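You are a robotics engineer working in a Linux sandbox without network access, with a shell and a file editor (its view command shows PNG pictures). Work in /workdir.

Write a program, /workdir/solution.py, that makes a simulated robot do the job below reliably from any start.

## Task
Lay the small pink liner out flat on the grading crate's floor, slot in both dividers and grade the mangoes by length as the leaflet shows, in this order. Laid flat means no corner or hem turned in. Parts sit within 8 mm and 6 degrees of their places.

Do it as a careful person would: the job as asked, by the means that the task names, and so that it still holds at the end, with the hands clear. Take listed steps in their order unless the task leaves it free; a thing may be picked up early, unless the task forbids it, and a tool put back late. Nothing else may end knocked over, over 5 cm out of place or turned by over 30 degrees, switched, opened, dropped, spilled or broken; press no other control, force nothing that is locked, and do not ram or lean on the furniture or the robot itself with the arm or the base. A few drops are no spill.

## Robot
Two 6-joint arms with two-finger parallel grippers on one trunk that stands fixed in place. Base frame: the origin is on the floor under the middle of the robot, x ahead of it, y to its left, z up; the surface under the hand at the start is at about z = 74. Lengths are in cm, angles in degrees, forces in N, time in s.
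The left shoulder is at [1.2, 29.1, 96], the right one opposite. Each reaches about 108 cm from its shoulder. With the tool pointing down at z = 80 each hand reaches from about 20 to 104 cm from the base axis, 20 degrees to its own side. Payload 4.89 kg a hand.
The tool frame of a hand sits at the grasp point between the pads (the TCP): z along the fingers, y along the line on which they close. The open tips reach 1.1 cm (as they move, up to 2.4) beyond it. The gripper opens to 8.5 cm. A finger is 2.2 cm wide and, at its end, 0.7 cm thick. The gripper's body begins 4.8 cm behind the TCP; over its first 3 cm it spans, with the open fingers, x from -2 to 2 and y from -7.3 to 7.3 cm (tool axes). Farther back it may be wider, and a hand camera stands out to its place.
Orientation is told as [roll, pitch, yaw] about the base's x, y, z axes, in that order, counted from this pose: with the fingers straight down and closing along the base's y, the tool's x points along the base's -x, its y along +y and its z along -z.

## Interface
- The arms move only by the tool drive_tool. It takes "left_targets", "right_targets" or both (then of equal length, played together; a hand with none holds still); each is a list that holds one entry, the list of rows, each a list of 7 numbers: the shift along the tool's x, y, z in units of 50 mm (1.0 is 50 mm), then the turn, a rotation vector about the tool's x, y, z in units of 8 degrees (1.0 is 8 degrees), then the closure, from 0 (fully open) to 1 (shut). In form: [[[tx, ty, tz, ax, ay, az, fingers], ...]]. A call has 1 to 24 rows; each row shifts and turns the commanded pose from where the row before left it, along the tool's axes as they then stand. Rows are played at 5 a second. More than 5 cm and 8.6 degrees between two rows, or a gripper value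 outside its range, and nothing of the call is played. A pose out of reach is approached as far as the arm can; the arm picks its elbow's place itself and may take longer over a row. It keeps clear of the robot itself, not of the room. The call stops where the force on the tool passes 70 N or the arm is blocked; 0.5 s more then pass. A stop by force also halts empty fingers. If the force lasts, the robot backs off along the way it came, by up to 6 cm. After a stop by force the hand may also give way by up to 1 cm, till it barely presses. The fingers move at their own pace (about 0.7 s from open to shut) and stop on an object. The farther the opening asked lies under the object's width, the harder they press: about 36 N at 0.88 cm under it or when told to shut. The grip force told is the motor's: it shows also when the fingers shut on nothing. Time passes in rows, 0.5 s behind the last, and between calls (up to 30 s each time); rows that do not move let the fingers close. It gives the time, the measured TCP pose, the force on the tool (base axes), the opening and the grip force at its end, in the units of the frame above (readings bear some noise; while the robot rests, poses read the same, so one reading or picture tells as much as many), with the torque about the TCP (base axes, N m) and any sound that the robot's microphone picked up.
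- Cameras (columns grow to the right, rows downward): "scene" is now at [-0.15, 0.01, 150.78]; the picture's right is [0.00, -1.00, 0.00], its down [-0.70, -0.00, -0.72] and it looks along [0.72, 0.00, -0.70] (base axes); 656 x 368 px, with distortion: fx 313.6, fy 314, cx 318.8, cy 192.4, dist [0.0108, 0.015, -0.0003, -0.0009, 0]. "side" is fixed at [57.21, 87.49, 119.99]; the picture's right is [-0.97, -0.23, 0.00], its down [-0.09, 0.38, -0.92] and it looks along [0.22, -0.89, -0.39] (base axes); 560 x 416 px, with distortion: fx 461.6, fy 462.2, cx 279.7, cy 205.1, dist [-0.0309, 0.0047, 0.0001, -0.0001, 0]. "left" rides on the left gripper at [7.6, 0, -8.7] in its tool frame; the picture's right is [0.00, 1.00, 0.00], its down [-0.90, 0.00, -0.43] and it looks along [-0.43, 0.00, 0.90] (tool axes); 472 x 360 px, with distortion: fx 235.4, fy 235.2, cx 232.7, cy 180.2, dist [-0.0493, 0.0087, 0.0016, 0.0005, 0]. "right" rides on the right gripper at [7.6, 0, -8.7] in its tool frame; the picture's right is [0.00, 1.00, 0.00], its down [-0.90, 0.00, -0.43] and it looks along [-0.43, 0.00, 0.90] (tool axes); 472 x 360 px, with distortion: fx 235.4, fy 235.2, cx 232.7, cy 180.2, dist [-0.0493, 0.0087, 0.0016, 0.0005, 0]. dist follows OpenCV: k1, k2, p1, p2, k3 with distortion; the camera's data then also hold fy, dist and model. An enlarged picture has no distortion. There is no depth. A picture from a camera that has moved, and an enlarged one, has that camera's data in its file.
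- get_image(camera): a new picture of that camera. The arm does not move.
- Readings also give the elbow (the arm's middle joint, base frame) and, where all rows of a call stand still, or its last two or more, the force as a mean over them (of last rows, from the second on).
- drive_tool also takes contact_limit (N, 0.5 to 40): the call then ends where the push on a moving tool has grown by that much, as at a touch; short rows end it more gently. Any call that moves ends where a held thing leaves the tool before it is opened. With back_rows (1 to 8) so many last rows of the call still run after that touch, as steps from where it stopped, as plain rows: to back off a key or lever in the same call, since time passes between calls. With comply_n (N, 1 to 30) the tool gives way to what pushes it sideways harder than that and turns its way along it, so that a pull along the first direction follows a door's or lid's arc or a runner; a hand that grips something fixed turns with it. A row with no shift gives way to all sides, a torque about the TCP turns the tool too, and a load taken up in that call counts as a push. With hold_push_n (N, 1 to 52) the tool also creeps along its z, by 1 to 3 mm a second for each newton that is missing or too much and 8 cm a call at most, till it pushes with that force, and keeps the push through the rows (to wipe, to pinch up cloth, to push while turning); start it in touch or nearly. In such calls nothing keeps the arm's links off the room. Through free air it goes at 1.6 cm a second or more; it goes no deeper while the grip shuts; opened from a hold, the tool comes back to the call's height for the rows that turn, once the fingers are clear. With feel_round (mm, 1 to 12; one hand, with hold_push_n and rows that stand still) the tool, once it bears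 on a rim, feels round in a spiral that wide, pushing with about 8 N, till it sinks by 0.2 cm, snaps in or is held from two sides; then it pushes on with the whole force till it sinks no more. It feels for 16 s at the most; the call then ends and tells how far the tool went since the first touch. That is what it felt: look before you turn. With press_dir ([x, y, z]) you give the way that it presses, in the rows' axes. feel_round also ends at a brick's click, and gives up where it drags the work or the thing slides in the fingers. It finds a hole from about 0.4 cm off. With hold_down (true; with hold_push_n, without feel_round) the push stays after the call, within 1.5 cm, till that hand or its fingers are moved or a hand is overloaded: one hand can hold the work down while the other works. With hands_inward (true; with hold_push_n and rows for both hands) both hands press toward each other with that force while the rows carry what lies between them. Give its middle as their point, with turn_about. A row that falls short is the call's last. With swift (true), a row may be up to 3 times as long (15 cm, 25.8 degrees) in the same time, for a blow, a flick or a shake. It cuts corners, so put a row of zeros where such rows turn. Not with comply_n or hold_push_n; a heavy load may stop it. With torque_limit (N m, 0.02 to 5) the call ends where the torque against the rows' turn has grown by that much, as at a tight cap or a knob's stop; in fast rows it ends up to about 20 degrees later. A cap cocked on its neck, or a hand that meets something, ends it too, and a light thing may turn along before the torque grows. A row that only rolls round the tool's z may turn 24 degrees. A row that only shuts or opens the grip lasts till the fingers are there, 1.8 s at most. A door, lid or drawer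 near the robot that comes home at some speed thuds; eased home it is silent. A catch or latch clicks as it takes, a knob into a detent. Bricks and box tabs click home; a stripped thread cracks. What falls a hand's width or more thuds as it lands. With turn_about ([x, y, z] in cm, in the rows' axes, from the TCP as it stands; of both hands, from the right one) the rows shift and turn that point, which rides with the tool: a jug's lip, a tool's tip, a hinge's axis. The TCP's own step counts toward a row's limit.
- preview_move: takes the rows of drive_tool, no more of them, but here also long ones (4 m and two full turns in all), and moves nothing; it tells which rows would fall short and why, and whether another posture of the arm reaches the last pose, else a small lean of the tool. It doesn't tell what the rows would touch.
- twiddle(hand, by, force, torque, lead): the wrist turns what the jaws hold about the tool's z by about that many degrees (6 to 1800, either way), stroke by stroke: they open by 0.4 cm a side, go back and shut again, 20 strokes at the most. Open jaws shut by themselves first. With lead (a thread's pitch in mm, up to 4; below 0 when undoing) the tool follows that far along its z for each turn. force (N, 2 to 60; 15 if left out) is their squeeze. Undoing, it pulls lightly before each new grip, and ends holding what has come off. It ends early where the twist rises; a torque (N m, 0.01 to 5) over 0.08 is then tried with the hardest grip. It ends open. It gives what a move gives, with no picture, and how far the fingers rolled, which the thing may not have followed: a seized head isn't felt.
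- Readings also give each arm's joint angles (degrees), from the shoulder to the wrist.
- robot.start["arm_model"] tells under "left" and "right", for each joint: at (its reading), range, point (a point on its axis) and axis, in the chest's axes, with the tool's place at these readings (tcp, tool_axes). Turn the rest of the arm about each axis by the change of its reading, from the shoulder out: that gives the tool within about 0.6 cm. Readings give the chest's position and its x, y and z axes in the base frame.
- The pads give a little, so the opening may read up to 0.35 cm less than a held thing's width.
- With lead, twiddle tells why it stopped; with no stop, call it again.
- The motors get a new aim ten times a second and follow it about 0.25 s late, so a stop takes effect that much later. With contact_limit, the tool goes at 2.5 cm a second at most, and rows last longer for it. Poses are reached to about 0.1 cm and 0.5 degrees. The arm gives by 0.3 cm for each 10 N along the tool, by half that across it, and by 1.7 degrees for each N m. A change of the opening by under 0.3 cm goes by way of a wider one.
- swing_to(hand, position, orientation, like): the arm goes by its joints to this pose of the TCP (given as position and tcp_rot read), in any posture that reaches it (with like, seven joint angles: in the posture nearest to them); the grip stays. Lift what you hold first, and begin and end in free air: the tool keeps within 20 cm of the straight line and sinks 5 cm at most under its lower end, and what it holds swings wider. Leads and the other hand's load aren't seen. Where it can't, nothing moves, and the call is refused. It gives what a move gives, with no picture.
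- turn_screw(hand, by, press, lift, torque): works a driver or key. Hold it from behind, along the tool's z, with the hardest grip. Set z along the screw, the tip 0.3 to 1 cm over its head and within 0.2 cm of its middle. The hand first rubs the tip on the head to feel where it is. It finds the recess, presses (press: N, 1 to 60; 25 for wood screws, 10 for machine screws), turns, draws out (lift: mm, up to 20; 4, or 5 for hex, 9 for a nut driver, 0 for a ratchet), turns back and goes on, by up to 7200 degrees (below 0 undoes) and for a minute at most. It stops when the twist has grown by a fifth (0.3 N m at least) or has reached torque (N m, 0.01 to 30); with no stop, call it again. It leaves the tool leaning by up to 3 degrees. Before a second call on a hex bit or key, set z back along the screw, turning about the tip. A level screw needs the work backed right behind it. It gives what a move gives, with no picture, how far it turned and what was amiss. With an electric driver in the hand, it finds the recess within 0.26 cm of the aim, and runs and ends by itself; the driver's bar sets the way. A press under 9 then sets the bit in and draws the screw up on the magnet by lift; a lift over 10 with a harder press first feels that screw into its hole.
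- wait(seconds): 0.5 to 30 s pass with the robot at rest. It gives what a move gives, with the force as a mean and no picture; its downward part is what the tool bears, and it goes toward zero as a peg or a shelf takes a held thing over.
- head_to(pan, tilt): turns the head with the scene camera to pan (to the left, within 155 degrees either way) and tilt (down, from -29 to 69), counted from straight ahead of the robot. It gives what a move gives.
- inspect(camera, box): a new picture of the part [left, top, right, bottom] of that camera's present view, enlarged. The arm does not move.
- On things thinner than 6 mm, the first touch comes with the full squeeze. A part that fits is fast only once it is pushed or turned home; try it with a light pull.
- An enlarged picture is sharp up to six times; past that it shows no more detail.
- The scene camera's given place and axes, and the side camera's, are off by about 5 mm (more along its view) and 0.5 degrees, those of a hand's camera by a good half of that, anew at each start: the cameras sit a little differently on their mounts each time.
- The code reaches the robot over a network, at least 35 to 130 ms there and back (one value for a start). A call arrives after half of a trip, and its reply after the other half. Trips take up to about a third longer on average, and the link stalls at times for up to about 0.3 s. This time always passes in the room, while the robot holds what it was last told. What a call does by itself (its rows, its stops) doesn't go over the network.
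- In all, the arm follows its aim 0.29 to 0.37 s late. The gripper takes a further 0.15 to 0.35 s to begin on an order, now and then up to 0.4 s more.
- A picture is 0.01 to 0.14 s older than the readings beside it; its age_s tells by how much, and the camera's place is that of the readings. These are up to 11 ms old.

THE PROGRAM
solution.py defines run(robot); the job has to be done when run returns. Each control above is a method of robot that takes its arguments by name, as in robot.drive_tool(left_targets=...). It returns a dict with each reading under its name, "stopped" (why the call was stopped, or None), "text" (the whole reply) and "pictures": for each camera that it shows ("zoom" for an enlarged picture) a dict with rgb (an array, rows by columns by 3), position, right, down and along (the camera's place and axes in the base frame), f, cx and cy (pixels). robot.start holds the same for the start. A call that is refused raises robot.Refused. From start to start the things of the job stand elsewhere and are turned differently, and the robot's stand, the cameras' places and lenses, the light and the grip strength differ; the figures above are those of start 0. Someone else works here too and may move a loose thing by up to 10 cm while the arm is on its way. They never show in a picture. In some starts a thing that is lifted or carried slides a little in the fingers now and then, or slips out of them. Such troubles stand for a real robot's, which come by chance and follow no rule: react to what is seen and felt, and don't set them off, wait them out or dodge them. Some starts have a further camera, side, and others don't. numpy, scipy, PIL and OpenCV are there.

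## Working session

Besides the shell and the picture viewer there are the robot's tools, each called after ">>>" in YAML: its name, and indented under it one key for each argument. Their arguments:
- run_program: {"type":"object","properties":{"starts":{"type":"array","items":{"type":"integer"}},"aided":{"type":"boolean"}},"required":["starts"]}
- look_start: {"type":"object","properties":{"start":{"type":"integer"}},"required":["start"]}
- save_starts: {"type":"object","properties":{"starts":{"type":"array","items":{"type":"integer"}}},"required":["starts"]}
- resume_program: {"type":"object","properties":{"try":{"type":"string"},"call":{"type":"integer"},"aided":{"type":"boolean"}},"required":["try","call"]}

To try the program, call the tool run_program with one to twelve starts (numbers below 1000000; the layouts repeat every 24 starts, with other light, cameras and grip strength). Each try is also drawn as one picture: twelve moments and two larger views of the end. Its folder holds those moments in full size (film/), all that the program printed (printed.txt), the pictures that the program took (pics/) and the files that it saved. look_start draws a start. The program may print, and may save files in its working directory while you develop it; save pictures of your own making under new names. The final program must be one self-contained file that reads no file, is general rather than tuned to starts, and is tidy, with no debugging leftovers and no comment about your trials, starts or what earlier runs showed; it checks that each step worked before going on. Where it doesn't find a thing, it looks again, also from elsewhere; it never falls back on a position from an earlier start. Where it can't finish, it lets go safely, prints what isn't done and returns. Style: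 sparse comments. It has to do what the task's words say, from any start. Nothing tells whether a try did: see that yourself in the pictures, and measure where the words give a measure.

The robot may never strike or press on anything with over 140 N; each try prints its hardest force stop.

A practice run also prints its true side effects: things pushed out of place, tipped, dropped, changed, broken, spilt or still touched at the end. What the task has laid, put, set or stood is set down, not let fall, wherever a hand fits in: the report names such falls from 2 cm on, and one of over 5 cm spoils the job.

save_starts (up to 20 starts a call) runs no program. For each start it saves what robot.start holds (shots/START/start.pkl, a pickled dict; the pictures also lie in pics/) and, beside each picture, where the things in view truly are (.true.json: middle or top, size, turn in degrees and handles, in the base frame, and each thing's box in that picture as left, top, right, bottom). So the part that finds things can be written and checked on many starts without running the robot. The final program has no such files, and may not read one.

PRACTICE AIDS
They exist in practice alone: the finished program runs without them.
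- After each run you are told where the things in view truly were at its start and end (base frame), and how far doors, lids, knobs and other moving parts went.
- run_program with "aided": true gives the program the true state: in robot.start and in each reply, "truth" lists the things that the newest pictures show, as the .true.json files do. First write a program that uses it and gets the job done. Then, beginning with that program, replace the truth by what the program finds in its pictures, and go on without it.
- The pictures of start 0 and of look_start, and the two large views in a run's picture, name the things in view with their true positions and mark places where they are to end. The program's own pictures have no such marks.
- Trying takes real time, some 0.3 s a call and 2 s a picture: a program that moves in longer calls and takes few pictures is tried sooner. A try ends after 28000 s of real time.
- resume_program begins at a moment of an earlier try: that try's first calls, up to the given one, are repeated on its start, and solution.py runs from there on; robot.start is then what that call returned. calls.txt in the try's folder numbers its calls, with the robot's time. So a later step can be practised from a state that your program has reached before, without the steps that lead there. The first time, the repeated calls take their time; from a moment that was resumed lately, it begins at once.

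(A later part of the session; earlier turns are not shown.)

```bash
cd /workdir; cat dev/q2.py
```

```text
# ---------------------------------------------------------------- pictures

def ramp(values, low, high):
    return np.clip((values - low) / (high - low), 0, 1)


def colour_maps(rgb):
    """How much each pixel looks like each kind of thing, from 0 to 1."""
    light = rgb.max(-1) + 6
    r, g, b = np.moveaxis(rgb, -1, 0) / light
    skin = ramp(g - r, 0.03, 0.22) * ramp(g - b, -0.05, 0.08)
    net = ramp(g - b, 0.25, 0.48) * ramp(g - r, -0.2, -0.08) * (1 - skin)
    orange = ramp(r - g, 0.32, 0.5) * ramp(g - b, -0.05, 0.15)
    return {'crate': ramp(g - b, 0.3, 0.55) * ramp(g - r, 0.25, 0.1),
            'yellow': ramp(g - b, 0.35, 0.6) * ramp(g - r, 0.0, -0.1),
            'liner': ramp(r - g, 0.18, 0.45) * ramp(b, 0.15, 0.35) * ramp(b - g, -0.4, -0.2),
            'divider': ramp(r - g, 0.22, 0.45) * ramp(g - b, -0.05, 0.15),
            'orange': orange,
            'window': 1 - orange,
            'net': cv2.morphologyEx(net, cv2.MORPH_CLOSE, np.ones((3, 3))),
            'skin': skin,
            'warm': ramp(r - b, 0.15, 0.35),
            'wood': ramp(r - b, 0.15, 0.3) * ramp(g - b, 0.5, 0.35) * ramp(light / np.percentile(light, 95), 0.4, 0.55),
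            'hole': -np.log(np.maximum(2 * rgb[..., 1] - rgb[..., 2], 20))}


class View:
    """An undistorted picture and the pose of its camera."""

    def __init__(self, picture, mount=np.eye(4)):
        self.lens = np.array([[picture['f'], 0, picture['cx']],
                              [0, picture.get('fy', picture['f']), picture['cy']], [0, 0, 1]], float)
        self.given = frame(picture['position'], np.transpose([picture[k] for k in ('right', 'down', 'along')]))
        self.pose = self.given @ mount
        rgb = cv2.undistort(np.ascontiguousarray(picture['rgb']), self.lens,
                            np.array(picture.get('dist', [0] * 5), float))
        self.maps = colour_maps(cv2.GaussianBlur(rgb.astype(np.float32), (0, 0), 0.6))
        self.maps['seen'] = np.pad(np.ones_like(self.maps['hole'][3:-3, 3:-3]), 3)

    @property
    def eye(self):
        return self.pose[:3, 3]

    def project(self, points):
        ahead = local(self.pose, points) @ self.lens.T
        return (ahead[..., :2] / np.maximum(ahead[..., 2:], 0.5)).astype(np.float32)

    def sample(self, name, points):
        pixels = self.project(points)
        return cv2.remap(self.maps[name], pixels.reshape(len(pixels), -1, 2), None,
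                         cv2.INTER_LINEAR).reshape(pixels.shape[:-1])

    def hide(self, points):
        hull = cv2.convexHull(self.project(points).round().astype(np.int32))
        cv2.fillConvexPoly(self.maps['seen'], hull, 0)
        cv2.polylines(self.maps['seen'], [hull], True, 0, 7)

    def hide_hand(self, pose, opening):
        finger = finger_outline(opening)
        linkage = np.vstack([finger[5:], (1.9, opening / 2 + 0.3, finger[4, 2]), (1.9, 0.8, -8)])
        pad = np.vstack([finger[:5], (1.1, opening / 2, finger[4, 2]), (1.1, *finger[5, 1:])])
        palm = np.array([(1.9, 0, -5.5), (1.9, 3, -5.5), (1.9, 3, -8), (1.9, 0, -8)])
        for side, part in product((-1, 1), (pad, linkage, palm)):
            self.hide(place(pose, np.vstack([part * (k, side, 1) for k in (-1, 1)])))

    def outline(self, points, count):
        """Spots along the silhouette of a convex thing, and the outward direction at each."""
        ring = points[cv2.convexHull(self.project(points), returnPoints=False)[:, 0]]
        sides = np.roll(ring, -1, 0) - ring
        normals = np.cross(sides, unit(ring - self.eye))
        lengths = np.linalg.norm(normals, axis=1)
        shares = np.sqrt(lengths * lengths.mean())
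        marks = np.interp((np.arange(count) + 0.5) / count, np.r_[0, np.cumsum(shares)] / shares.sum(),
                          np.arange(len(ring) + 1))
        index = marks.astype(int)
        return ring[index] + (marks - index)[:, None] * sides[index], unit(normals[index])

    def edges(self, name, spots, outward, reach):
        """Offset of the edge at each spot, how clear the edge is, and whether the spot is in sight."""
        offsets = np.linspace(-1.5, 1.5, 37) * reach
        points = spots[:, None] + offsets[:, None] * outward[:, None]
        profile, seen = self.sample(name, points), self.sample('seen', points) > 0.99
        width = int(np.clip(0.35 / (offsets[1] - offsets[0]), 2, 6))
        kernel = np.r_[np.ones(width), 0, -np.ones(width)][None] / width
        drop = (cv2.filter2D(profile, -1, kernel) * cv2.erode(seen.astype(np.uint8), np.ones(kernel.shape)))[:, 6:-6]
        best = (drop * (1 - 0.4 * (offsets[6:-6] / reach) ** 2)).argmax(1)
        near = np.abs(np.arange(25) - best[:, None]) <= 2
        strength = drop[np.arange(len(spots)), best]
        weights = near * np.maximum(drop - 0.7 * strength[:, None], 1e-6)
        return weights @ offsets[6:-6] / weights.sum(1), strength, seen[:, 12:-12].all(1)


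@dataclass
class Fit:
    pose: np.ndarray
    support: float
    in_sight: float


def fit(view, shape, pose, reach=1.5, free=(0, 1, 5)):
    """Move a shape, in the free ones of its six degrees of freedom, onto the edges that a view shows.

    A shape is a list of convex parts: (colour map, points, number of spots on the outline).
    """
    for span in np.geomspace(reach, 0.45, 6):
        found = []
        for name, points, count in shape:
            spots, outward = view.outline(place(pose, points), count)
            found.append((spots, outward, *view.edges(name, spots, outward, span)))
        spots, outward, offsets, strength, seen = map(np.concatenate, zip(*found))
        normals = outward @ pose[:3, :3]
        slopes = np.c_[normals, np.cross(local(pose, spots), normals) / 10][:, free]
        step, trust = np.zeros(6), ramp(strength, 0.15, 0.5)
        for scale in span * np.array([1.0, 0.6, 0.4, 0.4]):
            weighted = slopes.T * trust / (1 + ((offsets - slopes @ step[free,]) / scale) ** 2) ** 2
            step[free,] = np.linalg.solve(weighted @ slopes + 0.1 * np.eye(len(free)), weighted @ offsets)
        pose = pose @ frame(step[:3], Rotation.from_rotvec(step[3:] / 10).as_matrix())
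    pixel = np.linalg.norm(spots - view.eye, axis=1) / view.lens[0, 0]
    votes = trust * np.exp(-((offsets - slopes @ step[free,]) / (0.1 + pixel)) ** 2)
    return Fit(pose, votes[seen].sum() / max(seen.sum(), len(seen) / 3), seen.mean())


def best_fit(view, shape, guesses, **options):
    return max((fit(view, shape, guess, **options) for guess in guesses), key=lambda found: found.support)


def rounded_ring(half_x, half_y, radius, z):
    angles = np.radians(np.add.outer((0, 90, 180, 270), np.linspace(0.1, 89.9, 6)).ravel())
    ring = np.c_[np.cos(angles), np.sin(angles)]
    return np.c_[radius * ring + np.sign(ring) * (half_x - radius, half_y - radius), np.full(len(ring), z)]


HOLE_PITCH = np.array([3.497, 2.072, 0.0])
CRATE_RINGS = ((20.24, 14.52, 4.45, RIM - 0.2), (20.2, 14.5, 4.4, RIM - 1.8), (18.6, 12.9, 3.1, TABLE))
CRATE_SHAPE = [('crate', np.vstack([rounded_ring(*ring) for ring in CRATE_RINGS]), 120)]
LINER_SHAPE = [('liner', box(*LINER), 100)]
DIVIDER_SHAPE = [('divider', box(*DIVIDER), 80)]
DIVIDER_FACE = [('orange', box(*DIVIDER), 80)]
DIVIDER_WINDOWS = [('window', box(0.75, 0.01, 4.1) + (1.79 * k, 0, -0.55), 6) for k in range(-5, 6)]

# Rough templates: colour maps, height, length, width and how many finds to keep.
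CRATE_PATCH = (('yellow',), RIM - 2, 40, 29, 2)
LINED_CRATE_PATCH = (('yellow', 'liner'), RIM - 2, 40, 29, 2)
LINER_PATCH = (('liner',), TABLE, *LINER, 2)
HOLDER_PATCH = (('divider',), IN_HOLDER, 22, 6, 8)
MANGO_PATCH = (('net', 'skin'), FLOOR + 2, 10.5, 4.5, 13)

# Rings along a mango: x, y, z and radius, as fractions of its size.
MANGO_RINGS = (('net', 48, ((-0.402, -0.063, 0.121, 0.182), (-0.321, -0.032, 0.043, 0.371),
                            (-0.147, 0.011, 0.005, 0.472), (0.122, 0.011, 0.09, 0.497),
                            (0.287, -0.026, 0.121, 0.481), (0.363, -0.034, 0.107, 0.426))),
               ('skin', 10, ((-0.469, -0.133, -0.02, 0.065), (-0.416, -0.073, 0.01, 0.19))),
               ('skin', 16, ((0.357, -0.03, 0.303, 0.256), (0.419, -0.068, 0.109, 0.253), (0.476, -0.097, 0.159, 0.049))))


def mango_shape(grade, side):
    """The net, tip and stem end of a mango that lies on this side (1 or -1)."""
    angles = np.linspace(0, 2 * np.pi, 16, endpoint=False)
    size, shape = (grade.length, side * grade.width, grade.height), []
    for name, count, rings in MANGO_RINGS:
        x, y, z, radius = np.transpose(rings)[..., None]
        x = x + 0.06 * (side < 0) * (np.abs(np.abs(x) - 0.385) < 0.033)
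        across, up = radius * np.cos(angles), radius * np.sin(angles)
        points = np.stack([x + 0.035 * across - (0.152 * x + 0.013) * up, y + across, z + up], -1)
        shape.append((name, points.reshape(-1, 3) * size @ turned('y', grade.nod).T, count))
    return shape


def patches(view, names, z, length, width, limit):
    """Poses, best first, where a rectangle at that height stands out in the named colours."""
    x, y = np.meshgrid(np.arange(40, 135, 0.5), np.arange(-90, 80, 0.5))
    points = np.stack([x, y, np.full_like(x, z)], -1)
    plan = sum(view.sample(name, points) for name in names) * view.sample('seen', points)
    u, v = np.meshgrid(*[np.arange(-int(length * 1.3 + 6), int(length * 1.3 + 6) + 1) / 2] * 2)
    yaws, scores = np.arange(0, 180, 5 if length > 15 else 15), []
    for cos, sin in zip(np.cos(np.radians(yaws)), np.sin(np.radians(yaws))):
        gap = rounded_distance(u * cos + v * sin, v * cos - u * sin, length / 2, width / 2, 0)
        inside, around = ramp(gap, 0.25, -0.25), ramp(np.abs(gap - 1.7), 1.0, 0.5)
        scores.append(cv2.filter2D(plan, -1, inside / inside.sum() - around / around.sum(),
                                   borderType=cv2.BORDER_CONSTANT))
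    best, found = np.max(scores, 0), []
    while len(found) < limit and best.max() > 0.25:
        peak = np.unravel_index(best.argmax(), best.shape)
        found.append(level(x[peak], y[peak], z, yaws[np.argmax([score[peak] for score in scores])]))
        along, across, _ = np.moveaxis(np.abs(local(found[-1], points)), -1, 0)
        best[(along < 0.7 * length) & (across < 0.5 * width + 2)] = 0
    return found


def on_table(view, pose, length, width):
    """Whether bare wood shows around a rectangle."""
    corners = box(length + 6, width + 6)[[0, 2, 6, 4]]
    ring = place(pose, np.linspace(corners, np.roll(corners, 1, 0), 12))
    seen = view.sample('seen', ring)
    return (view.sample('wood', ring) * seen).sum() > 0.38 * max(seen.sum(), 16)


# ---------------------------------------------------------------- recognising

def floor_holes(view, crate):
    """The holes in the crate's floor that a view shows, and the pixels at their middles."""
    cells = np.array(list(product(range(-5, 6), range(-5, 6), [0])))
    inner = np.abs(cells).max(1) < 5
    grid = cells * HOLE_PITCH + (FLOOR + 0.1) * UP
    cross = grid[:, None] + np.array([(0, 0, 0), (0, 0.5, 0), (0, -0.5, 0), (0.5, 0, 0), (-0.5, 0, 0)]) * HOLE_PITCH

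    def match(pose):
        points = place(pose, cross)
        contrast = view.sample('hole', points) @ (1, -0.25, -0.25, -0.25, -0.25)
        return ((np.clip(contrast, 0, 0.3) - 0.1) * view.sample('seen', points).min(1)) @ (2 * inner - 1)

    shifts = product(np.linspace(-1.2, 1.2, 7), np.linspace(-1.0, 1.0, 9), range(-2, 3))
    crate = max((crate @ level(x, y, 0, yaw) for x, y, yaw in shifts), key=match)
    patch = np.array(list(product(np.linspace(-1.5, 1.5, 25), np.linspace(-0.9, 0.9, 19), [0])))
    middles = holes = grid[inner]
    for _ in range(3):
        points = place(crate, middles[:, None] + patch)
        values = view.sample('hole', points)
        low, high = np.percentile(values, (25, 92), axis=1, keepdims=True)
        weights = ramp((values - low) / (high - low + 1e-3), 0.3, 0.7) + 1e-6
        middles = middles + weights @ patch / weights.sum(1, keepdims=True)
    good = (view.sample('seen', points).min(1) > 0.99) & ((high - low)[:, 0] > 0.12)
    if good.any():
        good &= np.linalg.norm(middles - holes - np.median((middles - holes)[good], axis=0), axis=1) < 0.6
    return holes[good], view.project(place(crate, middles[good]))


def calibrate(views, crate):
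    """Crate pose and each hand camera's error of mounting, from (hand, view) pairs over the empty crate."""
    found = [floor_holes(view, crate) for _, view in views]
    if sum(len(holes) < 15 for holes, _ in found) > 1:
        return None

    def unpack(values):
        mounts = {hand: frame(v[:3], Rotation.from_rotvec(v[3:], degrees=True).as_matrix())
                  for hand, v in zip(SHOULDER, values[3:].reshape(2, 6))}
        return crate @ level(values[0], values[1], 0, values[2]), mounts

    def errors(values):
        pose, mounts = unpack(values)
        parts = [values[3:] / 0.35]
        for (hand, view), (holes, pixels) in zip(views, found):
            ahead = local(view.given @ mounts[hand], place(pose, holes)) @ view.lens.T
            parts.append(0.25 * np.arcsinh((ahead[:, :2] / ahead[:, 2:] - pixels).ravel() / 0.3))
        return np.concatenate(parts)

    result = least_squares(errors, np.zeros(15))
    return unpack(result.x) if np.percentile(np.abs(result.fun), 90) < 0.55 else None


def rib_contrast(view, crate):
    """How much the walls vary where the slots' ribs stand if the crate points this way."""
    points = place(crate, [[(slot + x, y, 82.3) for x in np.linspace(-1, 1, 11)]
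                           for slot, y in product(SLOTS, (-11.6, 11.6))])
    seen = view.sample('seen', points).min(1) > 0.99
    return view.sample('hole', points).std(1) @ seen / max(seen.sum(), 1)


def see_crate(view, guess):
    guesses = [at_height(pose, 0) @ level(x, y) for pose in patches(view, *LINED_CRATE_PATCH)
               for x, y in product((-4, 0, 4), repeat=2)]
    found = best_fit(view, CRATE_SHAPE, [guess] + guesses, reach=2.5)
    return facing(found.pose, yaw_of(guess)) if found.support > 0.4 and found.in_sight > 0.45 else None


def see_flat_liner(view, guess):
    """The liner's pose, if its whole outline lies open at the height of the guess."""
    guesses = [guess] + patches(view, ('liner',), guess[2, 3], *LINER, 1)
    found = best_fit(view, LINER_SHAPE, guesses, reach=2.5)
    corners = box(LINER[0] - 2, LINER[1] - 2)[[0, 2, 6, 4]]
    hems = place(found.pose, np.linspace(corners, np.roll(corners, 1, 0), 30))
    bare = (view.sample('liner', hems) < 0.25) & (view.sample('seen', hems) > 0.99)
    if found.support > 0.45 and found.in_sight > 0.7 and bare.sum() < 3:
        return facing(found.pose, yaw_of(guess))
    return None


def see_table_edge(view, sheet):
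    """A pose on the table's near edge, in front of the sheet and pointing into the table."""
    x, y = np.meshgrid(sheet[0, 3] + np.arange(-36, 0, 0.1), np.linspace(-18, 18, 73))
    points = np.stack([x, y + sheet[1, 3], np.full_like(x, TABLE)], -1)
    seen = cv2.erode(view.sample('seen', points), np.ones((1, 15))) > 0.99
    wood = view.sample('warm', points) * (cv2.dilate(view.sample('liner', points), np.ones((3, 9))) < 0.6)
    rise = cv2.filter2D(wood, -1, np.r_[-np.ones(6), 0, np.ones(6)][None] / 6) * seen
    clear = rise.max(1) > 0.4
    xs, ys = x[0, rise.argmax(1)][clear], y[clear, 0]
    near = np.abs(xs - np.median(xs)) < 1 if clear.any() else clear
    if near.sum() < 12:
        return None
    slope, offset = np.polyfit(ys[near], xs[near], 1)
    return level(offset, sheet[1, 3], TABLE, -np.degrees(np.arctan(slope)))


def see_spare_dividers(view, scene):
    fits = [fit(view, DIVIDER_SHAPE, at_height(pose, IN_HOLDER), 1.2)
            for pose in patches(view, ('divider',), IN_HOLDER + 3.4, 22, 1.0, 6) if not scene.in_crate(pose)]
    found = []
    for one in sorted(fits, key=lambda one: -one.support):
        if one.support > 0.35 and all(abs(local(pose, one.pose[:3, 3])[1]) > 2 for pose in found):
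            found.append(one.pose)
    return found


def slot_filled(view, slot):
    """Whether an orange top edge crosses the liner along this slot."""
    points = [[(x, y, DIVIDER[2] / 2) for y in np.linspace(-3.5, 3.5, 71)] for x in np.linspace(-5, 5, 21)]
    bluish = view.sample('hole', place(slot, points))
    beside = np.minimum(np.percentile(bluish[:, :30], 80, axis=1), np.percentile(bluish[:, 41:], 80, axis=1))
    return np.median(beside - bluish[:, 30:41].min(1)) > 0.3


def plain_to_see(view, mango, scene):
    """Whether a view looks steeply and with nothing in between at all of a mango."""
    grade = mango.grade
    top = place(mango.pose, list(product(np.linspace(-0.5, 0.5, 7) * (grade.length - 1.5),
                                         (1 - grade.width / 2, grade.width / 2 - 1), [0])))
    rays = top + np.linspace(0, 14, 29)[:, None, None] * unit(view.eye - top)
    return (unit(view.eye - mango.pose[:3, 3])[2] > 0.83 and view.sample('seen', top).min() > 0.99
            and Scene(scene.crate, scene.slotted).distance(rays).min() > -0.45)


def see_mangoes(view, scene, bay):
    """The mangoes that a view shows plainly in a bay or on the table, each with the grade that suits its outline."""
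    found = []
    berths = [scene.berth(bay, row) for row in ROWS] if bay else []
    for patch in patches(view, *MANGO_PATCH) + [mango.pose for mango in scene.mangoes] + berths:
        if (unit(view.eye - patch[:3, 3])[2] < 0.8 or scene.bay_of(patch) is not bay
                or any(apart(other.pose, patch) < 2.5 for other in found)):
            continue
        ground = FLOOR if bay else TABLE
        fits = {(grade, side): best_fit(view, mango_shape(grade, side),
                                        [at_height(patch, ground + grade.middle) @ level(yaw=turn) for turn in (0, 180)],
                                        reach=2.0) for grade, side in product(GRADES, (1, -1))}
        (grade, side), best = max(fits.items(), key=lambda item: item[1].support)
        mango = Mango(grade, best.pose, side)
        expected = any(agree(known.pose, mango.pose, 1.5, 15) for known in scene.of(grade))
        if (best.support > (0.36 if expected else 0.46) and plain_to_see(view, mango, scene)
                and all(apart(other.pose, mango.pose) > 3.5 for other in found)):
            found.append(mango)
    return found


class Eyes:
    """The cameras, and the arms as far as they carry them about."""

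    def __init__(self, robot, arms):
        self.robot, self.arms, self.mounts = robot, arms, {}

    def view(self, camera):
        view = View(self.robot.get_image(camera=camera)['pictures'][camera], self.mounts.get(camera, np.eye(4)))
        if camera in SHOULDER:
            view.hide_hand(self.arms.pose(camera), self.arms.width(camera))
        return view

    def view_from(self, hand, pose):
        if pose is not None:
            self.arms.travel(hand, pose, FULL_OPENING)
        return self.view(hand)

    def look(self, hand, target, distance, yaws=(0,)):
        self.arms.make_room(hand)
        return self.view_from(hand, view_pose(hand, target, distance, yaws, homeward(hand, target)))

    def look_sideways(self, hand, target, distance, slant):
        """Look from the hand's own side at what the other hand holds."""
        back = unit(np.array([-slant, np.sign(SHOULDER[hand][1]), 0]))
        yaw = np.degrees(np.arctan2(-back[1], -back[0]))
        return self.view_from(hand, view_pose(hand, target, distance, (yaw, yaw + 180), back, 50))

    def overviews(self):
        for hand in SHOULDER:
            self.arms.rest(hand)
        self.robot.head_to(pan=0, tilt=45)
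        yield self.view('scene')
        for hand, y in (('right', -40), ('right', -5), ('left', 30)):
            yield self.look(hand, np.array([85, y, TABLE]), 48)

    def sightings(self, template, crate=None):
        """Rough poses of what is like the template and not in the crate, from one overview after another."""
        for view in self.overviews():
            if crate is not None:
                view.hide(place(crate, CRATE_SHAPE[0][1]))
            yield from (pose for pose in patches(view, *template) if on_table(view, pose, *template[2:4]))
```

>>> run_program:
  starts: [312,313,314,315,316,317,318,319,320,321,322,323]
  aided: false

```text
start 312: the program ran to its end; ended at 712 s after 281 calls; force stops 0; side effects: none; picture: runs/076_start312/film.png
truly, at the start (base frame, cm): small pink liner middle [80.0, 40.5, 74.1], its own corners [[63.9, 29.5, 74.0], [96.9, 30.6, 74.0], [96.1, 51.5, 74.0], [63.2, 50.4, 74.0]], 100% lying open; grading crate's floor top [79.0, -3.0, 74.8], turned -90.0 degrees; crate divider middle [88.2, 25.6, 79.1], turned -6.0 degrees; crate divider middle [87.9, 22.1, 79.1], turned -6.0 degrees; long netted mango middle [69.4, -30.0, 76.5], turned 7.0 degrees; long netted mango middle [96.3, -39.8, 76.5], turned 174.0 degrees; long netted mango middle [80.7, -50.8, 76.5], turned -21.0 degrees; medium netted mango middle [84.3, -30.4, 76.3], turned -176.0 degrees; medium netted mango middle [68.1, -39.1, 76.3], turned -3.0 degrees; medium netted mango middle [98.2, -51.1, 76.3], turned 7.0 degrees; short netted mango middle [105.5, -20.4, 76.1], turned 14.0 degrees; short netted mango middle [80.2, -39.7, 76.1], turned 180.0 degrees; short netted mango middle [65.8, -50.5, 76.1], turned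 164.0 degrees
truly, at the end (base frame, cm): small pink liner middle [79.0, -2.9, 74.9], its own corners [[68.8, 13.7, 74.8], [68.3, -19.3, 74.8], [89.3, -19.5, 74.8], [89.6, 13.4, 75.2]], 100% lying open; grading crate's floor top [79.0, -3.0, 74.8], turned -90.0 degrees; crate divider middle [79.0, 0.9, 79.5], turned 0.0 degrees; crate divider middle [78.9, -10.8, 79.5], turned 0.0 degrees; long netted mango middle [79.1, 7.8, 77.3], turned -89.0 degrees; long netted mango middle [71.7, 7.8, 77.3], turned -89.0 degrees; long netted mango middle [86.5, 7.8, 77.3], turned -92.0 degrees; medium netted mango middle [71.6, -5.3, 77.1], turned -86.0 degrees; medium netted mango middle [86.5, -4.9, 77.1], turned -90.0 degrees; medium netted mango middle [79.3, -5.1, 77.1], turned -89.0 degrees; short netted mango middle [79.2, -15.8, 76.9], turned -92.0 degrees; short netted mango middle [71.7, -15.9, 76.9], turned -89.0 degrees; short netted mango middle [86.6, -16.0, 76.9], turned -89.0 degrees

start 313: the program ran to its end; ended at 747 s after 296 calls; force stops 0; side effects: none; picture: runs/076_start313/film.png
truly, at the start (base frame, cm): small pink liner middle [80.0, 30.5, 74.1], its own corners [[63.9, 19.5, 74.0], [96.9, 20.7, 74.0], [96.1, 41.5, 74.0], [63.1, 40.4, 74.0]], 100% lying open; grading crate's floor top [79.0, -13.0, 74.8], turned -90.0 degrees; crate divider middle [79.8, 15.9, 79.1], turned -13.0 degrees; crate divider middle [78.9, 12.4, 79.1], turned -13.0 degrees; long netted mango middle [70.4, -39.9, 76.5], turned 4.0 degrees; long netted mango middle [97.5, -49.7, 76.5], turned 178.0 degrees; long netted mango middle [80.3, -57.8, 76.5], turned -3.0 degrees; medium netted mango middle [84.2, -38.0, 76.3], turned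 178.0 degrees; medium netted mango middle [68.3, -48.8, 76.3], turned -4.0 degrees; medium netted mango middle [98.3, -59.4, 76.3], turned -6.0 degrees; short netted mango middle [100.9, -32.8, 76.1], turned 27.0 degrees; short netted mango middle [84.1, -46.9, 76.1], turned -158.0 degrees; short netted mango middle [66.6, -57.1, 76.1], turned 170.0 degrees; grading crate middle [79.0, -13.0, 79.5], turned -90.0 degrees; divider holder middle [79.3, 14.1, 75.1], turned -13.0 degrees
truly, at the end (base frame, cm): small pink liner middle [79.0, -13.1, 74.9], its own corners [[68.7, 3.5, 74.8], [68.3, -29.5, 74.8], [89.3, -29.7, 74.8], [89.6, 3.3, 74.9]], 100% lying open; grading crate's floor top [79.0, -13.0, 74.8], turned -90.0 degrees; crate divider middle [79.1, -9.0, 79.5], turned 0.0 degrees; crate divider middle [78.9, -20.8, 79.5], turned 0.0 degrees; long netted mango middle [79.4, -2.1, 77.3], turned -92.0 degrees; long netted mango middle [86.7, -2.0, 77.3], turned -90.0 degrees; long netted mango middle [71.8, -2.1, 77.3], turned -90.0 degrees; medium netted mango middle [79.4, -15.0, 77.1], turned -89.0 degrees; medium netted mango middle [71.6, -14.8, 77.1], turned -90.0 degrees; medium netted mango middle [86.3, -15.2, 77.1], turned -90.0 degrees; short netted mango middle [79.3, -25.4, 76.9], turned -93.0 degrees; short netted mango middle [71.6, -25.8, 76.9], turned -90.0 degrees; short netted mango middle [86.6, -25.7, 76.9], turned -89.0 degrees

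start 314: the program ran to its end; ended at 894 s after 350 calls; force stops 0; side effects: none; picture: runs/076_start314/film.png
truly, at the start (base frame, cm): small pink liner middle [85.0, 40.5, 74.1], its own corners [[68.9, 29.5, 74.0], [101.9, 30.6, 74.0], [101.1, 51.5, 74.0], [68.2, 50.4, 74.0]], 100% lying open; grading crate's floor top [84.0, -3.0, 74.8], turned -90.0 degrees; crate divider middle [79.5, 24.7, 79.1], turned -4.0 degrees; crate divider middle [79.3, 21.1, 79.1], turned -4.0 degrees; long netted mango middle [74.9, -29.2, 76.5], turned -1.0 degrees; long netted mango middle [98.8, -39.2, 76.5], turned 178.0 degrees; long netted mango middle [85.8, -50.1, 76.5], turned 5.0 degrees; medium netted mango middle [89.1, -29.1, 76.3], turned 173.0 degrees; medium netted mango middle [73.2, -37.9, 76.3], turned -2.0 degrees; medium netted mango middle [100.4, -47.4, 76.3], turned 3.0 degrees; short netted mango middle [107.6, -27.0, 76.1], turned 22.0 degrees; short netted mango middle [85.2, -38.0, 76.1], turned -165.0 degrees; short netted mango middle [71.4, -46.8, 76.1], turned -161.0 degrees; divider holder middle [79.4, 22.9, 75.1], turned -4.0 degrees; grading crate middle [84.0, -3.0, 79.5], turned -90.0 degrees
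truly, at the end (base frame, cm): small pink liner middle [83.9, -3.2, 74.9], its own corners [[73.5, 13.4, 75.0], [73.4, -19.6, 74.8], [94.4, -19.7, 74.8], [94.3, 13.3, 75.1]], 100% lying open; grading crate's floor top [84.0, -3.1, 74.8], turned -90.0 degrees; crate divider middle [84.1, 0.8, 79.5], turned 0.0 degrees; crate divider middle [84.0, -10.9, 79.5], turned 0.0 degrees; long netted mango middle [84.2, 7.8, 77.3], turned -90.0 degrees; long netted mango middle [76.6, 7.8, 77.3], turned -88.0 degrees; long netted mango middle [92.0, 8.0, 77.3], turned -91.0 degrees; medium netted mango middle [76.5, -4.9, 77.1], turned -90.0 degrees; medium netted mango middle [84.0, -4.8, 77.1], turned -90.0 degrees; medium netted mango middle [91.6, -4.4, 77.1], turned -87.0 degrees; short netted mango middle [83.8, -15.8, 76.9], turned -89.0 degrees; short netted mango middle [91.6, -15.9, 76.9], turned -89.0 degrees; short netted mango middle [76.7, -16.2, 76.9], turned -89.0 degrees

start 315: the program ran to its end; ended at 806 s after 316 calls; force stops 0; side effects: none; picture: runs/076_start315/film.png
truly, at the start (base frame, cm): small pink liner middle [80.0, 35.5, 74.1], its own corners [[63.9, 24.5, 74.0], [96.8, 25.7, 74.0], [96.1, 46.5, 74.0], [63.1, 45.4, 74.0]], 100% lying open; grading crate's floor top [79.0, -8.0, 74.8], turned -90.0 degrees; crate divider middle [82.4, 20.0, 79.1], turned -8.0 degrees; crate divider middle [81.9, 16.4, 79.1], turned -8.0 degrees; long netted mango middle [68.1, -34.4, 76.5], turned 5.0 degrees; long netted mango middle [102.9, -44.0, 76.5], turned -175.0 degrees; long netted mango middle [81.2, -52.9, 76.5], turned 2.0 degrees; medium netted mango middle [83.6, -33.5, 76.3], turned 179.0 degrees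; medium netted mango middle [69.0, -43.3, 76.3], turned -1.0 degrees; medium netted mango middle [102.2, -53.4, 76.3], turned -15.0 degrees; short netted mango middle [99.2, -35.0, 76.1], turned -1.0 degrees; short netted mango middle [85.8, -41.7, 76.1], turned 169.0 degrees; short netted mango middle [66.8, -54.6, 76.1], turned 159.0 degrees; divider holder middle [82.1, 18.2, 75.1], turned -8.0 degrees; grading crate middle [79.0, -8.0, 79.5], turned -90.0 degrees
truly, at the end (base frame, cm): small pink liner middle [79.0, -8.0, 74.9], its own corners [[68.6, 8.5, 74.8], [68.5, -24.5, 74.8], [89.5, -24.6, 74.8], [89.5, 8.4, 74.9]], 100% lying open; grading crate's floor top [79.0, -8.0, 74.8], turned -90.0 degrees; crate divider middle [79.1, -4.1, 79.5], turned 0.0 degrees; crate divider middle [79.0, -15.9, 79.5], turned 0.0 degrees; long netted mango middle [79.1, 2.7, 77.3], turned -91.0 degrees; long netted mango middle [86.7, 3.1, 77.3], turned -89.0 degrees; long netted mango middle [71.7, 3.0, 77.3], turned -89.0 degrees; medium netted mango middle [79.3, -10.0, 77.1], turned -89.0 degrees; medium netted mango middle [71.5, -10.0, 77.1], turned -88.0 degrees; medium netted mango middle [86.5, -9.9, 77.1], turned -91.0 degrees; short netted mango middle [78.9, -20.8, 76.9], turned -86.0 degrees; short netted mango middle [71.6, -20.7, 76.9], turned -89.0 degrees; short netted mango middle [86.6, -20.9, 76.9], turned -89.0 degrees

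start 316: the program ran to its end; ended at 956 s after 388 calls; force stops 0; side effects: none; picture: runs/076_start316/film.png
truly, at the start (base frame, cm): small pink liner middle [85.0, 40.5, 74.1], its own corners [[68.9, 29.5, 74.0], [101.9, 30.6, 74.0], [101.1, 51.5, 74.0], [68.2, 50.4, 74.0]], 100% lying open; grading crate's floor top [84.0, -3.0, 74.8], turned -90.0 degrees; crate divider middle [80.6, 25.9, 79.1], turned -3.0 degrees; crate divider middle [80.5, 22.3, 79.1], turned -3.0 degrees; long netted mango middle [73.3, -30.3, 76.5], turned 3.0 degrees; long netted mango middle [98.8, -39.2, 76.5], turned 178.0 degrees; long netted mango middle [85.5, -50.9, 76.5], turned -17.0 degrees; medium netted mango middle [89.5, -30.9, 76.3], turned 179.0 degrees; medium netted mango middle [73.2, -38.8, 76.3], turned -4.0 degrees; medium netted mango middle [102.5, -50.8, 76.3], turned 25.0 degrees; short netted mango middle [102.9, -29.6, 76.1], turned -15.0 degrees; short netted mango middle [86.2, -41.6, 76.1], turned -180.0 degrees; short netted mango middle [72.1, -46.9, 76.1], turned -180.0 degrees; grading crate middle [84.0, -3.0, 79.5], turned -90.0 degrees; divider holder middle [80.5, 24.1, 75.1], turned -3.0 degrees
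truly, at the end (base frame, cm): small pink liner middle [84.4, -3.1, 74.9], its own corners [[75.0, 14.1, 74.8], [72.9, -18.8, 74.8], [93.8, -20.2, 74.8], [95.8, 12.8, 75.0]], 100% lying open; grading crate's floor top [84.0, -3.1, 74.8], turned -90.0 degrees; crate divider middle [84.2, 0.8, 79.5], turned 0.0 degrees; crate divider middle [84.1, -11.1, 79.5], turned 0.0 degrees; long netted mango middle [84.5, 7.7, 77.3], turned -91.0 degrees; long netted mango middle [76.3, 7.9, 77.3], turned -89.0 degrees; long netted mango middle [91.9, 7.7, 77.3], turned -91.0 degrees; medium netted mango middle [76.7, -5.0, 77.1], turned -89.0 degrees; medium netted mango middle [91.8, -4.9, 77.1], turned -88.0 degrees; medium netted mango middle [84.1, -4.8, 77.1], turned -88.0 degrees; short netted mango middle [84.0, -15.8, 76.9], turned -90.0 degrees; short netted mango middle [91.8, -15.8, 76.9], turned -90.0 degrees; short netted mango middle [76.5, -15.9, 76.9], turned -91.0 degrees

start 317: the program ran to its end; ended at 926 s after 366 calls; force stops 0; side effects: none; picture: runs/076_start317/film.png
truly, at the start (base frame, cm): small pink liner middle [85.0, 40.5, 74.1], its own corners [[68.9, 29.5, 74.0], [101.8, 30.7, 74.0], [101.1, 51.5, 74.0], [68.1, 50.4, 74.0]], 100% lying open; grading crate's floor top [84.0, -3.0, 74.8], turned -90.0 degrees; crate divider middle [92.0, 25.2, 79.1], turned -5.0 degrees; crate divider middle [91.7, 21.6, 79.1], turned -5.0 degrees; long netted mango middle [74.5, -28.8, 76.5], turned 11.0 degrees; long netted mango middle [98.8, -39.2, 76.5], turned 178.0 degrees; long netted mango middle [85.1, -49.3, 76.5], turned -4.0 degrees; medium netted mango middle [89.1, -27.8, 76.3], turned -176.0 degrees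; medium netted mango middle [73.8, -38.3, 76.3], turned 6.0 degrees; medium netted mango middle [102.9, -50.6, 76.3], turned 15.0 degrees; short netted mango middle [110.2, -27.8, 76.1], turned -4.0 degrees; short netted mango middle [85.9, -39.0, 76.1], turned -178.0 degrees; short netted mango middle [70.5, -51.7, 76.1], turned 173.0 degrees
truly, at the end (base frame, cm): small pink liner middle [83.8, -2.9, 74.9], its own corners [[73.3, 13.6, 74.8], [73.3, -19.4, 74.8], [94.3, -19.3, 74.8], [94.1, 13.7, 74.9]], 100% lying open; grading crate's floor top [84.0, -3.0, 74.8], turned -90.0 degrees; crate divider middle [83.8, 0.9, 79.5], turned 0.0 degrees; crate divider middle [84.0, -10.8, 79.5], turned 0.0 degrees; long netted mango middle [84.3, 8.0, 77.3], turned -90.0 degrees; long netted mango middle [76.8, 7.8, 77.3], turned -90.0 degrees; long netted mango middle [91.7, 8.0, 77.3], turned -92.0 degrees; medium netted mango middle [84.3, -5.1, 77.1], turned -90.0 degrees; medium netted mango middle [76.5, -5.2, 77.1], turned -89.0 degrees; medium netted mango middle [91.8, -5.0, 77.1], turned -90.0 degrees; short netted mango middle [84.3, -15.7, 76.9], turned -90.0 degrees; short netted mango middle [91.6, -15.8, 76.9], turned -88.0 degrees; short netted mango middle [76.6, -15.7, 76.9], turned -90.0 degrees

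start 318: the program ran to its end; ended at 852 s after 328 calls; force stops 0; side effects: none; picture: runs/076_start318/film.png
truly, at the start (base frame, cm): small pink liner middle [85.0, 35.5, 74.1], its own corners [[68.9, 24.5, 74.0], [101.9, 25.6, 74.0], [101.1, 46.5, 74.0], [68.2, 45.4, 74.0]], 100% lying open; grading crate's floor top [84.0, -8.0, 74.8], turned -90.0 degrees; crate divider middle [86.9, 21.8, 79.1], turned -6.0 degrees; crate divider middle [86.5, 18.2, 79.1], turned -6.0 degrees; long netted mango middle [74.2, -34.4, 76.5], turned 3.0 degrees; long netted mango middle [98.9, -43.9, 76.5], turned -176.0 degrees; long netted mango middle [85.4, -55.4, 76.5], turned 0.0 degrees; medium netted mango middle [89.5, -34.3, 76.3], turned 175.0 degrees; medium netted mango middle [74.1, -44.3, 76.3], turned -3.0 degrees; medium netted mango middle [102.0, -54.8, 76.3], turned -10.0 degrees; short netted mango middle [108.6, -28.1, 76.1], turned -21.0 degrees; short netted mango middle [86.4, -42.6, 76.1], turned -174.0 degrees; short netted mango middle [70.9, -54.2, 76.1], turned 170.0 degrees; divider holder middle [86.7, 20.0, 75.1], turned -6.0 degrees; grading crate middle [84.0, -8.0, 79.5], turned -90.0 degrees
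truly, at the end (base frame, cm): small pink liner middle [84.0, -7.9, 74.9], its own corners [[73.5, 8.6, 74.8], [73.6, -24.4, 74.8], [94.6, -24.3, 74.9], [94.4, 8.7, 74.8]], 100% lying open; grading crate's floor top [84.0, -8.0, 74.8], turned -90.0 degrees; crate divider middle [84.1, -4.0, 79.5], turned 0.0 degrees; crate divider middle [84.0, -15.8, 79.5], turned 0.0 degrees; long netted mango middle [84.3, 3.0, 77.3], turned -91.0 degrees; long netted mango middle [76.7, 2.7, 77.3], turned -90.0 degrees; long netted mango middle [91.6, 2.8, 77.3], turned -89.0 degrees; medium netted mango middle [76.6, -10.0, 77.1], turned -87.0 degrees; medium netted mango middle [91.6, -10.0, 77.1], turned -87.0 degrees; medium netted mango middle [84.4, -9.9, 77.1], turned -88.0 degrees; short netted mango middle [84.0, -21.2, 76.9], turned -90.0 degrees; short netted mango middle [76.6, -20.8, 76.9], turned -90.0 degrees; short netted mango middle [91.6, -20.7, 76.9], turned -90.0 degrees

start 319: the program ran to its end; ended at 275 s after 126 calls; force stops 0; side effects: none; picture: runs/076_start319/film.png
truly, at the start (base frame, cm): small pink liner middle [80.0, 30.5, 74.1], its own corners [[63.9, 19.5, 74.0], [96.9, 20.7, 74.0], [96.1, 41.5, 74.0], [63.1, 40.4, 74.0]], 100% lying open; grading crate's floor top [79.0, -13.0, 74.8], turned -90.0 degrees; crate divider middle [90.6, 16.1, 79.1], turned 3.0 degrees; crate divider middle [90.8, 12.5, 79.1], turned 3.0 degrees; long netted mango middle [70.9, -38.4, 76.5], turned 3.0 degrees; long netted mango middle [93.1, -48.4, 76.5], turned -179.0 degrees; long netted mango middle [81.1, -60.0, 76.5], turned 4.0 degrees; medium netted mango middle [85.0, -39.7, 76.3], turned 178.0 degrees;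 medium netted mango middle [68.2, -48.0, 76.3], turned -6.0 degrees; medium netted mango middle [101.9, -59.4, 76.3], turned -3.0 degrees; short netted mango middle [99.6, -36.1, 76.1], turned 2.0 degrees; short netted mango middle [79.6, -49.3, 76.1], turned -180.0 degrees; short netted mango middle [65.5, -57.0, 76.1], turned 178.0 degrees; grading crate middle [79.0, -13.0, 79.5], turned -90.0 degrees
truly, at the end (base frame, cm): small pink liner middle [78.9, -12.7, 75.0], its own corners [[68.4, 3.7, 74.8], [68.5, -29.3, 74.8], [89.5, -29.1, 74.8], [89.1, 3.8, 76.5]], 100% lying open; grading crate's floor top [79.0, -12.8, 74.8], turned -90.0 degrees; crate divider middle [79.0, -20.8, 79.9], turned 0.0 degrees; crate divider middle [78.9, -19.8, 75.0], turned 37.0 degrees; long netted mango middle [70.9, -38.4, 76.5], turned 3.0 degrees; long netted mango middle [93.1, -48.4, 76.5], turned -179.0 degrees; long netted mango middle [81.1, -60.0, 76.5], turned 4.0 degrees; medium netted mango middle [85.0, -39.7, 76.3], turned 178.0 degrees; medium netted mango middle [68.2, -48.0, 76.3], turned -6.0 degrees; medium netted mango middle [101.9, -59.4, 76.3], turned -3.0 degrees; short netted mango middle [99.6, -36.1, 76.1], turned 2.0 degrees; short netted mango middle [79.6, -49.3, 76.1], turned -180.0 degrees; short netted mango middle [65.5, -57.0, 76.1], turned 178.0 degrees
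Not done: slotting in the dividers, grading the mangoes (a divider cannot be found standing).

start 320: the program ran to its end; ended at 716 s after 286 calls; force stops 0; side effects: none; picture: runs/076_start320/film.png
truly, at the start (base frame, cm): small pink liner middle [80.0, 30.5, 74.1], its own corners [[63.9, 19.5, 74.0], [96.9, 20.6, 74.0], [96.1, 41.5, 74.0], [63.2, 40.4, 74.0]], 100% lying open; grading crate's floor top [79.0, -13.0, 74.8], turned -90.0 degrees; crate divider middle [81.1, 16.7, 79.1], turned -5.0 degrees; crate divider middle [80.8, 13.2, 79.1], turned -5.0 degrees; long netted mango middle [68.9, -40.2, 76.5], turned 4.0 degrees; long netted mango middle [94.1, -49.8, 76.5], turned -179.0 degrees; long netted mango middle [80.4, -60.4, 76.5], turned -1.0 degrees; medium netted mango middle [84.7, -39.2, 76.3], turned -173.0 degrees; medium netted mango middle [67.5, -49.2, 76.3], turned 7.0 degrees; medium netted mango middle [94.9, -62.1, 76.3], turned 28.0 degrees; short netted mango middle [96.3, -41.1, 76.1], turned -5.0 degrees; short netted mango middle [80.9, -51.6, 76.1], turned -167.0 degrees; short netted mango middle [67.0, -58.7, 76.1], turned 167.0 degrees; grading crate middle [79.0, -13.0, 79.5], turned -90.0 degrees; divider holder middle [80.9, 15.0, 75.1], turned -5.0 degrees
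truly, at the end (base frame, cm): small pink liner middle [79.0, -13.1, 74.8], its own corners [[68.5, 3.4, 74.8], [68.5, -29.6, 74.8], [89.5, -29.6, 74.8], [89.5, 3.4, 74.8]], 100% lying open; grading crate's floor top [79.1, -13.1, 74.8], turned -90.0 degrees; crate divider middle [79.2, -9.2, 79.5], turned 0.0 degrees; crate divider middle [79.0, -20.9, 79.5], turned 0.0 degrees; long netted mango middle [79.4, -2.0, 77.3], turned -90.0 degrees; long netted mango middle [71.5, -2.2, 77.3], turned -88.0 degrees; long netted mango middle [86.5, -2.2, 77.3], turned -92.0 degrees; medium netted mango middle [71.6, -15.1, 77.1], turned -87.0 degrees; medium netted mango middle [86.6, -14.7, 77.1], turned -89.0 degrees; medium netted mango middle [79.2, -15.0, 77.1], turned -89.0 degrees; short netted mango middle [79.1, -26.2, 76.9], turned -90.0 degrees; short netted mango middle [71.5, -25.8, 76.9], turned -89.0 degrees; short netted mango middle [86.7, -25.9, 76.9], turned -89.0 degrees

start 321: the program ran to its end; ended at 871 s after 324 calls; force stops 0; side effects: none; picture: runs/076_start321/film.png
truly, at the start (base frame, cm): small pink liner middle [85.0, 40.5, 74.1], its own corners [[68.9, 29.5, 74.0], [101.9, 30.6, 74.0], [101.1, 51.5, 74.0], [68.2, 50.4, 74.0]], 100% lying open; grading crate's floor top [84.0, -3.0, 74.8], turned -90.0 degrees; crate divider middle [88.6, 26.7, 79.1], turned 7.0 degrees; crate divider middle [89.1, 23.1, 79.1], turned 7.0 degrees; long netted mango middle [74.8, -29.4, 76.5], turned -13.0 degrees; long netted mango middle [98.0, -39.0, 76.5], turned -176.0 degrees; long netted mango middle [85.8, -50.3, 76.5], turned 3.0 degrees; medium netted mango middle [88.9, -29.8, 76.3], turned 175.0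 degrees; medium netted mango middle [73.7, -38.8, 76.3], turned 0.0 degrees; medium netted mango middle [105.9, -48.8, 76.3], turned -24.0 degrees; short netted mango middle [104.6, -30.8, 76.1], turned -6.0 degrees; short netted mango middle [85.0, -38.8, 76.1], turned -176.0 degrees; short netted mango middle [72.2, -50.3, 76.1], turned -178.0 degrees; grading crate middle [84.0, -3.0, 79.5], turned -90.0 degrees
truly, at the end (base frame, cm): small pink liner middle [84.0, -3.0, 74.8], its own corners [[73.8, 13.6, 74.8], [73.3, -19.4, 74.8], [94.3, -19.7, 74.8], [94.7, 13.3, 74.8]], 100% lying open; grading crate's floor top [84.0, -3.0, 74.8], turned -90.0 degrees; crate divider middle [84.2, 0.9, 79.5], turned 0.0 degrees; crate divider middle [84.0, -10.8, 79.5], turned 0.0 degrees; long netted mango middle [84.3, 7.9, 77.3], turned -89.0 degrees; long netted mango middle [76.7, 7.8, 77.3], turned -89.0 degrees; long netted mango middle [91.7, 8.1, 77.3], turned -91.0 degrees; medium netted mango middle [76.6, -4.8, 77.1], turned -88.0 degrees; medium netted mango middle [91.5, -5.0, 77.1], turned -88.0 degrees; medium netted mango middle [84.2, -5.2, 77.1], turned -90.0 degrees; short netted mango middle [84.1, -16.0, 76.9], turned -89.0 degrees; short netted mango middle [91.7, -15.6, 76.9], turned -90.0 degrees; short netted mango middle [76.7, -15.7, 76.9], turned -89.0 degrees

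start 322: the program ran to its end; ended at 835 s after 342 calls; force stops 0; side effects: none; picture: runs/076_start322/film.png
truly, at the start (base frame, cm): small pink liner middle [80.0, 40.5, 74.1], its own corners [[63.9, 29.5, 74.0], [96.9, 30.6, 74.0], [96.1, 51.5, 74.0], [63.2, 50.4, 74.0]], 100% lying open; grading crate's floor top [79.0, -3.0, 74.8], turned -90.0 degrees; crate divider middle [77.3, 25.9, 79.1], turned -11.0 degrees; crate divider middle [76.7, 22.3, 79.1], turned -11.0 degrees; long netted mango middle [67.8, -29.0, 76.5], turned -3.0 degrees; long netted mango middle [96.6, -39.7, 76.5], turned -174.0 degrees; long netted mango middle [80.9, -47.2, 76.5], turned -2.0 degrees; medium netted mango middle [81.6, -29.0, 76.3], turned -176.0 degrees; medium netted mango middle [68.2, -38.8, 76.3], turned -4.0 degrees; medium netted mango middle [104.7, -48.4, 76.3], turned 4.0 degrees; short netted mango middle [104.3, -29.7, 76.1], turned -15.0 degrees; short netted mango middle [79.9, -38.5, 76.1], turned -174.0 degrees; short netted mango middle [68.0, -52.6, 76.1], turned 172.0 degrees; grading crate middle [79.0, -3.0, 79.5], turned -90.0 degrees; divider holder middle [77.0, 24.1, 75.1], turned -11.0 degrees
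truly, at the end (base frame, cm): small pink liner middle [78.8, -2.9, 74.9], its own corners [[68.6, 13.6, 74.8], [68.3, -19.4, 74.8], [89.3, -19.5, 74.8], [89.2, 13.5, 74.8]], 100% lying open; grading crate's floor top [79.0, -3.1, 74.8], turned -90.0 degrees; crate divider middle [79.0, 0.9, 79.5], turned 0.0 degrees; crate divider middle [78.9, -10.9, 79.5], turned 0.0 degrees; long netted mango middle [79.2, 8.0, 77.3], turned -90.0 degrees; long netted mango middle [71.6, 8.1, 77.3], turned -89.0 degrees; long netted mango middle [86.9, 7.9, 77.3], turned -90.0 degrees; medium netted mango middle [79.2, -5.0, 77.1], turned -90.0 degrees; medium netted mango middle [71.6, -4.8, 77.1], turned -91.0 degrees; medium netted mango middle [86.9, -5.0, 77.1], turned -90.0 degrees; short netted mango middle [79.0, -15.9, 76.9], turned -89.0 degrees; short netted mango middle [71.6, -15.8, 76.9], turned -91.0 degrees; short netted mango middle [86.6, -16.0, 76.9], turned -89.0 degrees; divider holder middle [77.0, 24.0, 75.1], turned -11.0 degrees

start 323: the program ran to its end; ended at 811 s after 311 calls; force stops 0; side effects: none; picture: runs/076_start323/film.png
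truly, at the start (base frame, cm): small pink liner middle [85.0, 35.5, 74.1], its own corners [[68.9, 24.5, 74.0], [101.8, 25.7, 74.0], [101.1, 46.5, 74.0], [68.1, 45.4, 74.0]], 100% lying open; grading crate's floor top [84.0, -8.0, 74.8], turned -90.0 degrees; crate divider middle [91.5, 20.3, 79.1], turned -8.0 degrees; crate divider middle [91.0, 16.8, 79.1], turned -8.0 degrees; long netted mango middle [74.7, -34.2, 76.5], turned 3.0 degrees; long netted mango middle [98.8, -44.2, 76.5], turned 178.0 degrees; long netted mango middle [85.9, -55.6, 76.5], turned -12.0 degrees; medium netted mango middle [90.0, -33.6, 76.3], turned 179.0 degrees; medium netted mango middle [71.1, -42.1, 76.3], turned -5.0 degrees; medium netted mango middle [103.0, -55.8, 76.3], turned -12.0 degrees; short netted mango middle [105.3, -33.4, 76.1], turned -21.0 degrees; short netted mango middle [83.8, -44.2, 76.1], turned 175.0 degrees; short netted mango middle [72.1, -51.1, 76.1], turned -161.0 degrees
truly, at the end (base frame, cm): small pink liner middle [84.1, -7.8, 74.9], its own corners [[73.6, 8.7, 74.8], [73.7, -24.3, 74.8], [94.7, -24.3, 74.8], [94.5, 8.7, 75.3]], 100% lying open; grading crate's floor top [84.0, -7.9, 74.8], turned -90.0 degrees; crate divider middle [84.2, -4.0, 79.5], turned 0.0 degrees; crate divider middle [84.2, -15.8, 79.5], turned 0.0 degrees; long netted mango middle [84.3, 3.0, 77.3], turned -90.0 degrees; long netted mango middle [76.6, 2.8, 77.3], turned -90.0 degrees; long netted mango middle [91.1, 2.8, 77.3], turned -91.0 degrees; medium netted mango middle [84.3, -9.9, 77.1], turned -91.0 degrees; medium netted mango middle [76.6, -9.9, 77.1], turned -89.0 degrees; medium netted mango middle [91.6, -10.0, 77.1], turned -89.0 degrees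; short netted mango middle [84.0, -20.8, 76.9], turned -90.0 degrees; short netted mango middle [91.8, -20.6, 76.9], turned -89.0 degrees; short netted mango middle [76.7, -20.9, 76.9], turned -90.0 degrees
```

```bash
cd /workdir; mkdir -p dev/v076; cp dev/q?.py solution.py dev/v076/; sed -n 60,130p runs/076_start319/calls.txt | cut -c1-220; ls runs/076_start319/pics | tail -30
```

```text
60 134.9 s get_image
61 137.0 s drive_tool
62 139.8 s drive_tool
63 141.2 s drive_tool
64 144.0 s drive_tool
65 147.5 s drive_tool
66 150.8 s drive_tool
67 150.8 s get_image
68 152.2 s drive_tool
69 157.7 s drive_tool
70 158.6 s drive_tool
71 160.4 s drive_tool
72 162.3 s drive_tool
73 167.2 s drive_tool
74 168.3 s drive_tool
75 171.6 s drive_tool
76 171.7 s get_image
77 175.4 s drive_tool
78 176.5 s drive_tool
79 179.8 s drive_tool
80 179.9 s get_image
81 182.0 s drive_tool
82 184.8 s drive_tool
83 186.5 s drive_tool
84 189.0 s drive_tool
85 192.1 s drive_tool
86 195.4 s drive_tool
87 195.5 s get_image
88 196.9 s drive_tool
89 202.4 s drive_tool
90 203.3 s drive_tool
91 205.1 s drive_tool
92 207.0 s drive_tool
93 211.3 s drive_tool
94 212.4 s drive_tool
95 215.7 s drive_tool
96 215.8 s get_image
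97 218.2 s drive_tool
98 220.9 s drive_tool
99 222.6 s drive_tool
100 225.1 s drive_tool
101 227.0 s drive_tool
102 231.4 s drive_tool
103 232.5 s drive_tool
104 232.5 s get_image
105 233.9 s drive_tool
106 239.4 s drive_tool
107 240.3 s drive_tool
108 241.9 s drive_tool
109 243.8 s drive_tool
110 247.9 s drive_tool
111 249.0 s drive_tool
112 251.1 s drive_tool
113 251.3 s get_image
114 255.1 s drive_tool
115 256.2 s drive_tool
116 257.3 s head_to
117 257.3 s get_image
118 260.4 s drive_tool
119 260.5 s get_image
120 263.4 s drive_tool
121 263.5 s get_image
122 267.4 s drive_tool
123 268.5 s drive_tool
124 271.4 s drive_tool
125 271.5 s get_image
126 274.6 s drive_tool
070_right.json
070_right.png
072_right.json
072_right.png
076_scene.json
076_scene.png
078_left.json
078_left.png
087_right.json
087_right.png
098_right.json
098_right.png
103_left.json
103_left.png
111_right.json
111_right.png
122_right.json
122_right.png
131_left.json
131_left.png
141_right.json
141_right.png
146_scene.json
146_scene.png
148_right.json
148_right.png
150_right.json
150_right.png
155_left.json
155_left.png
```

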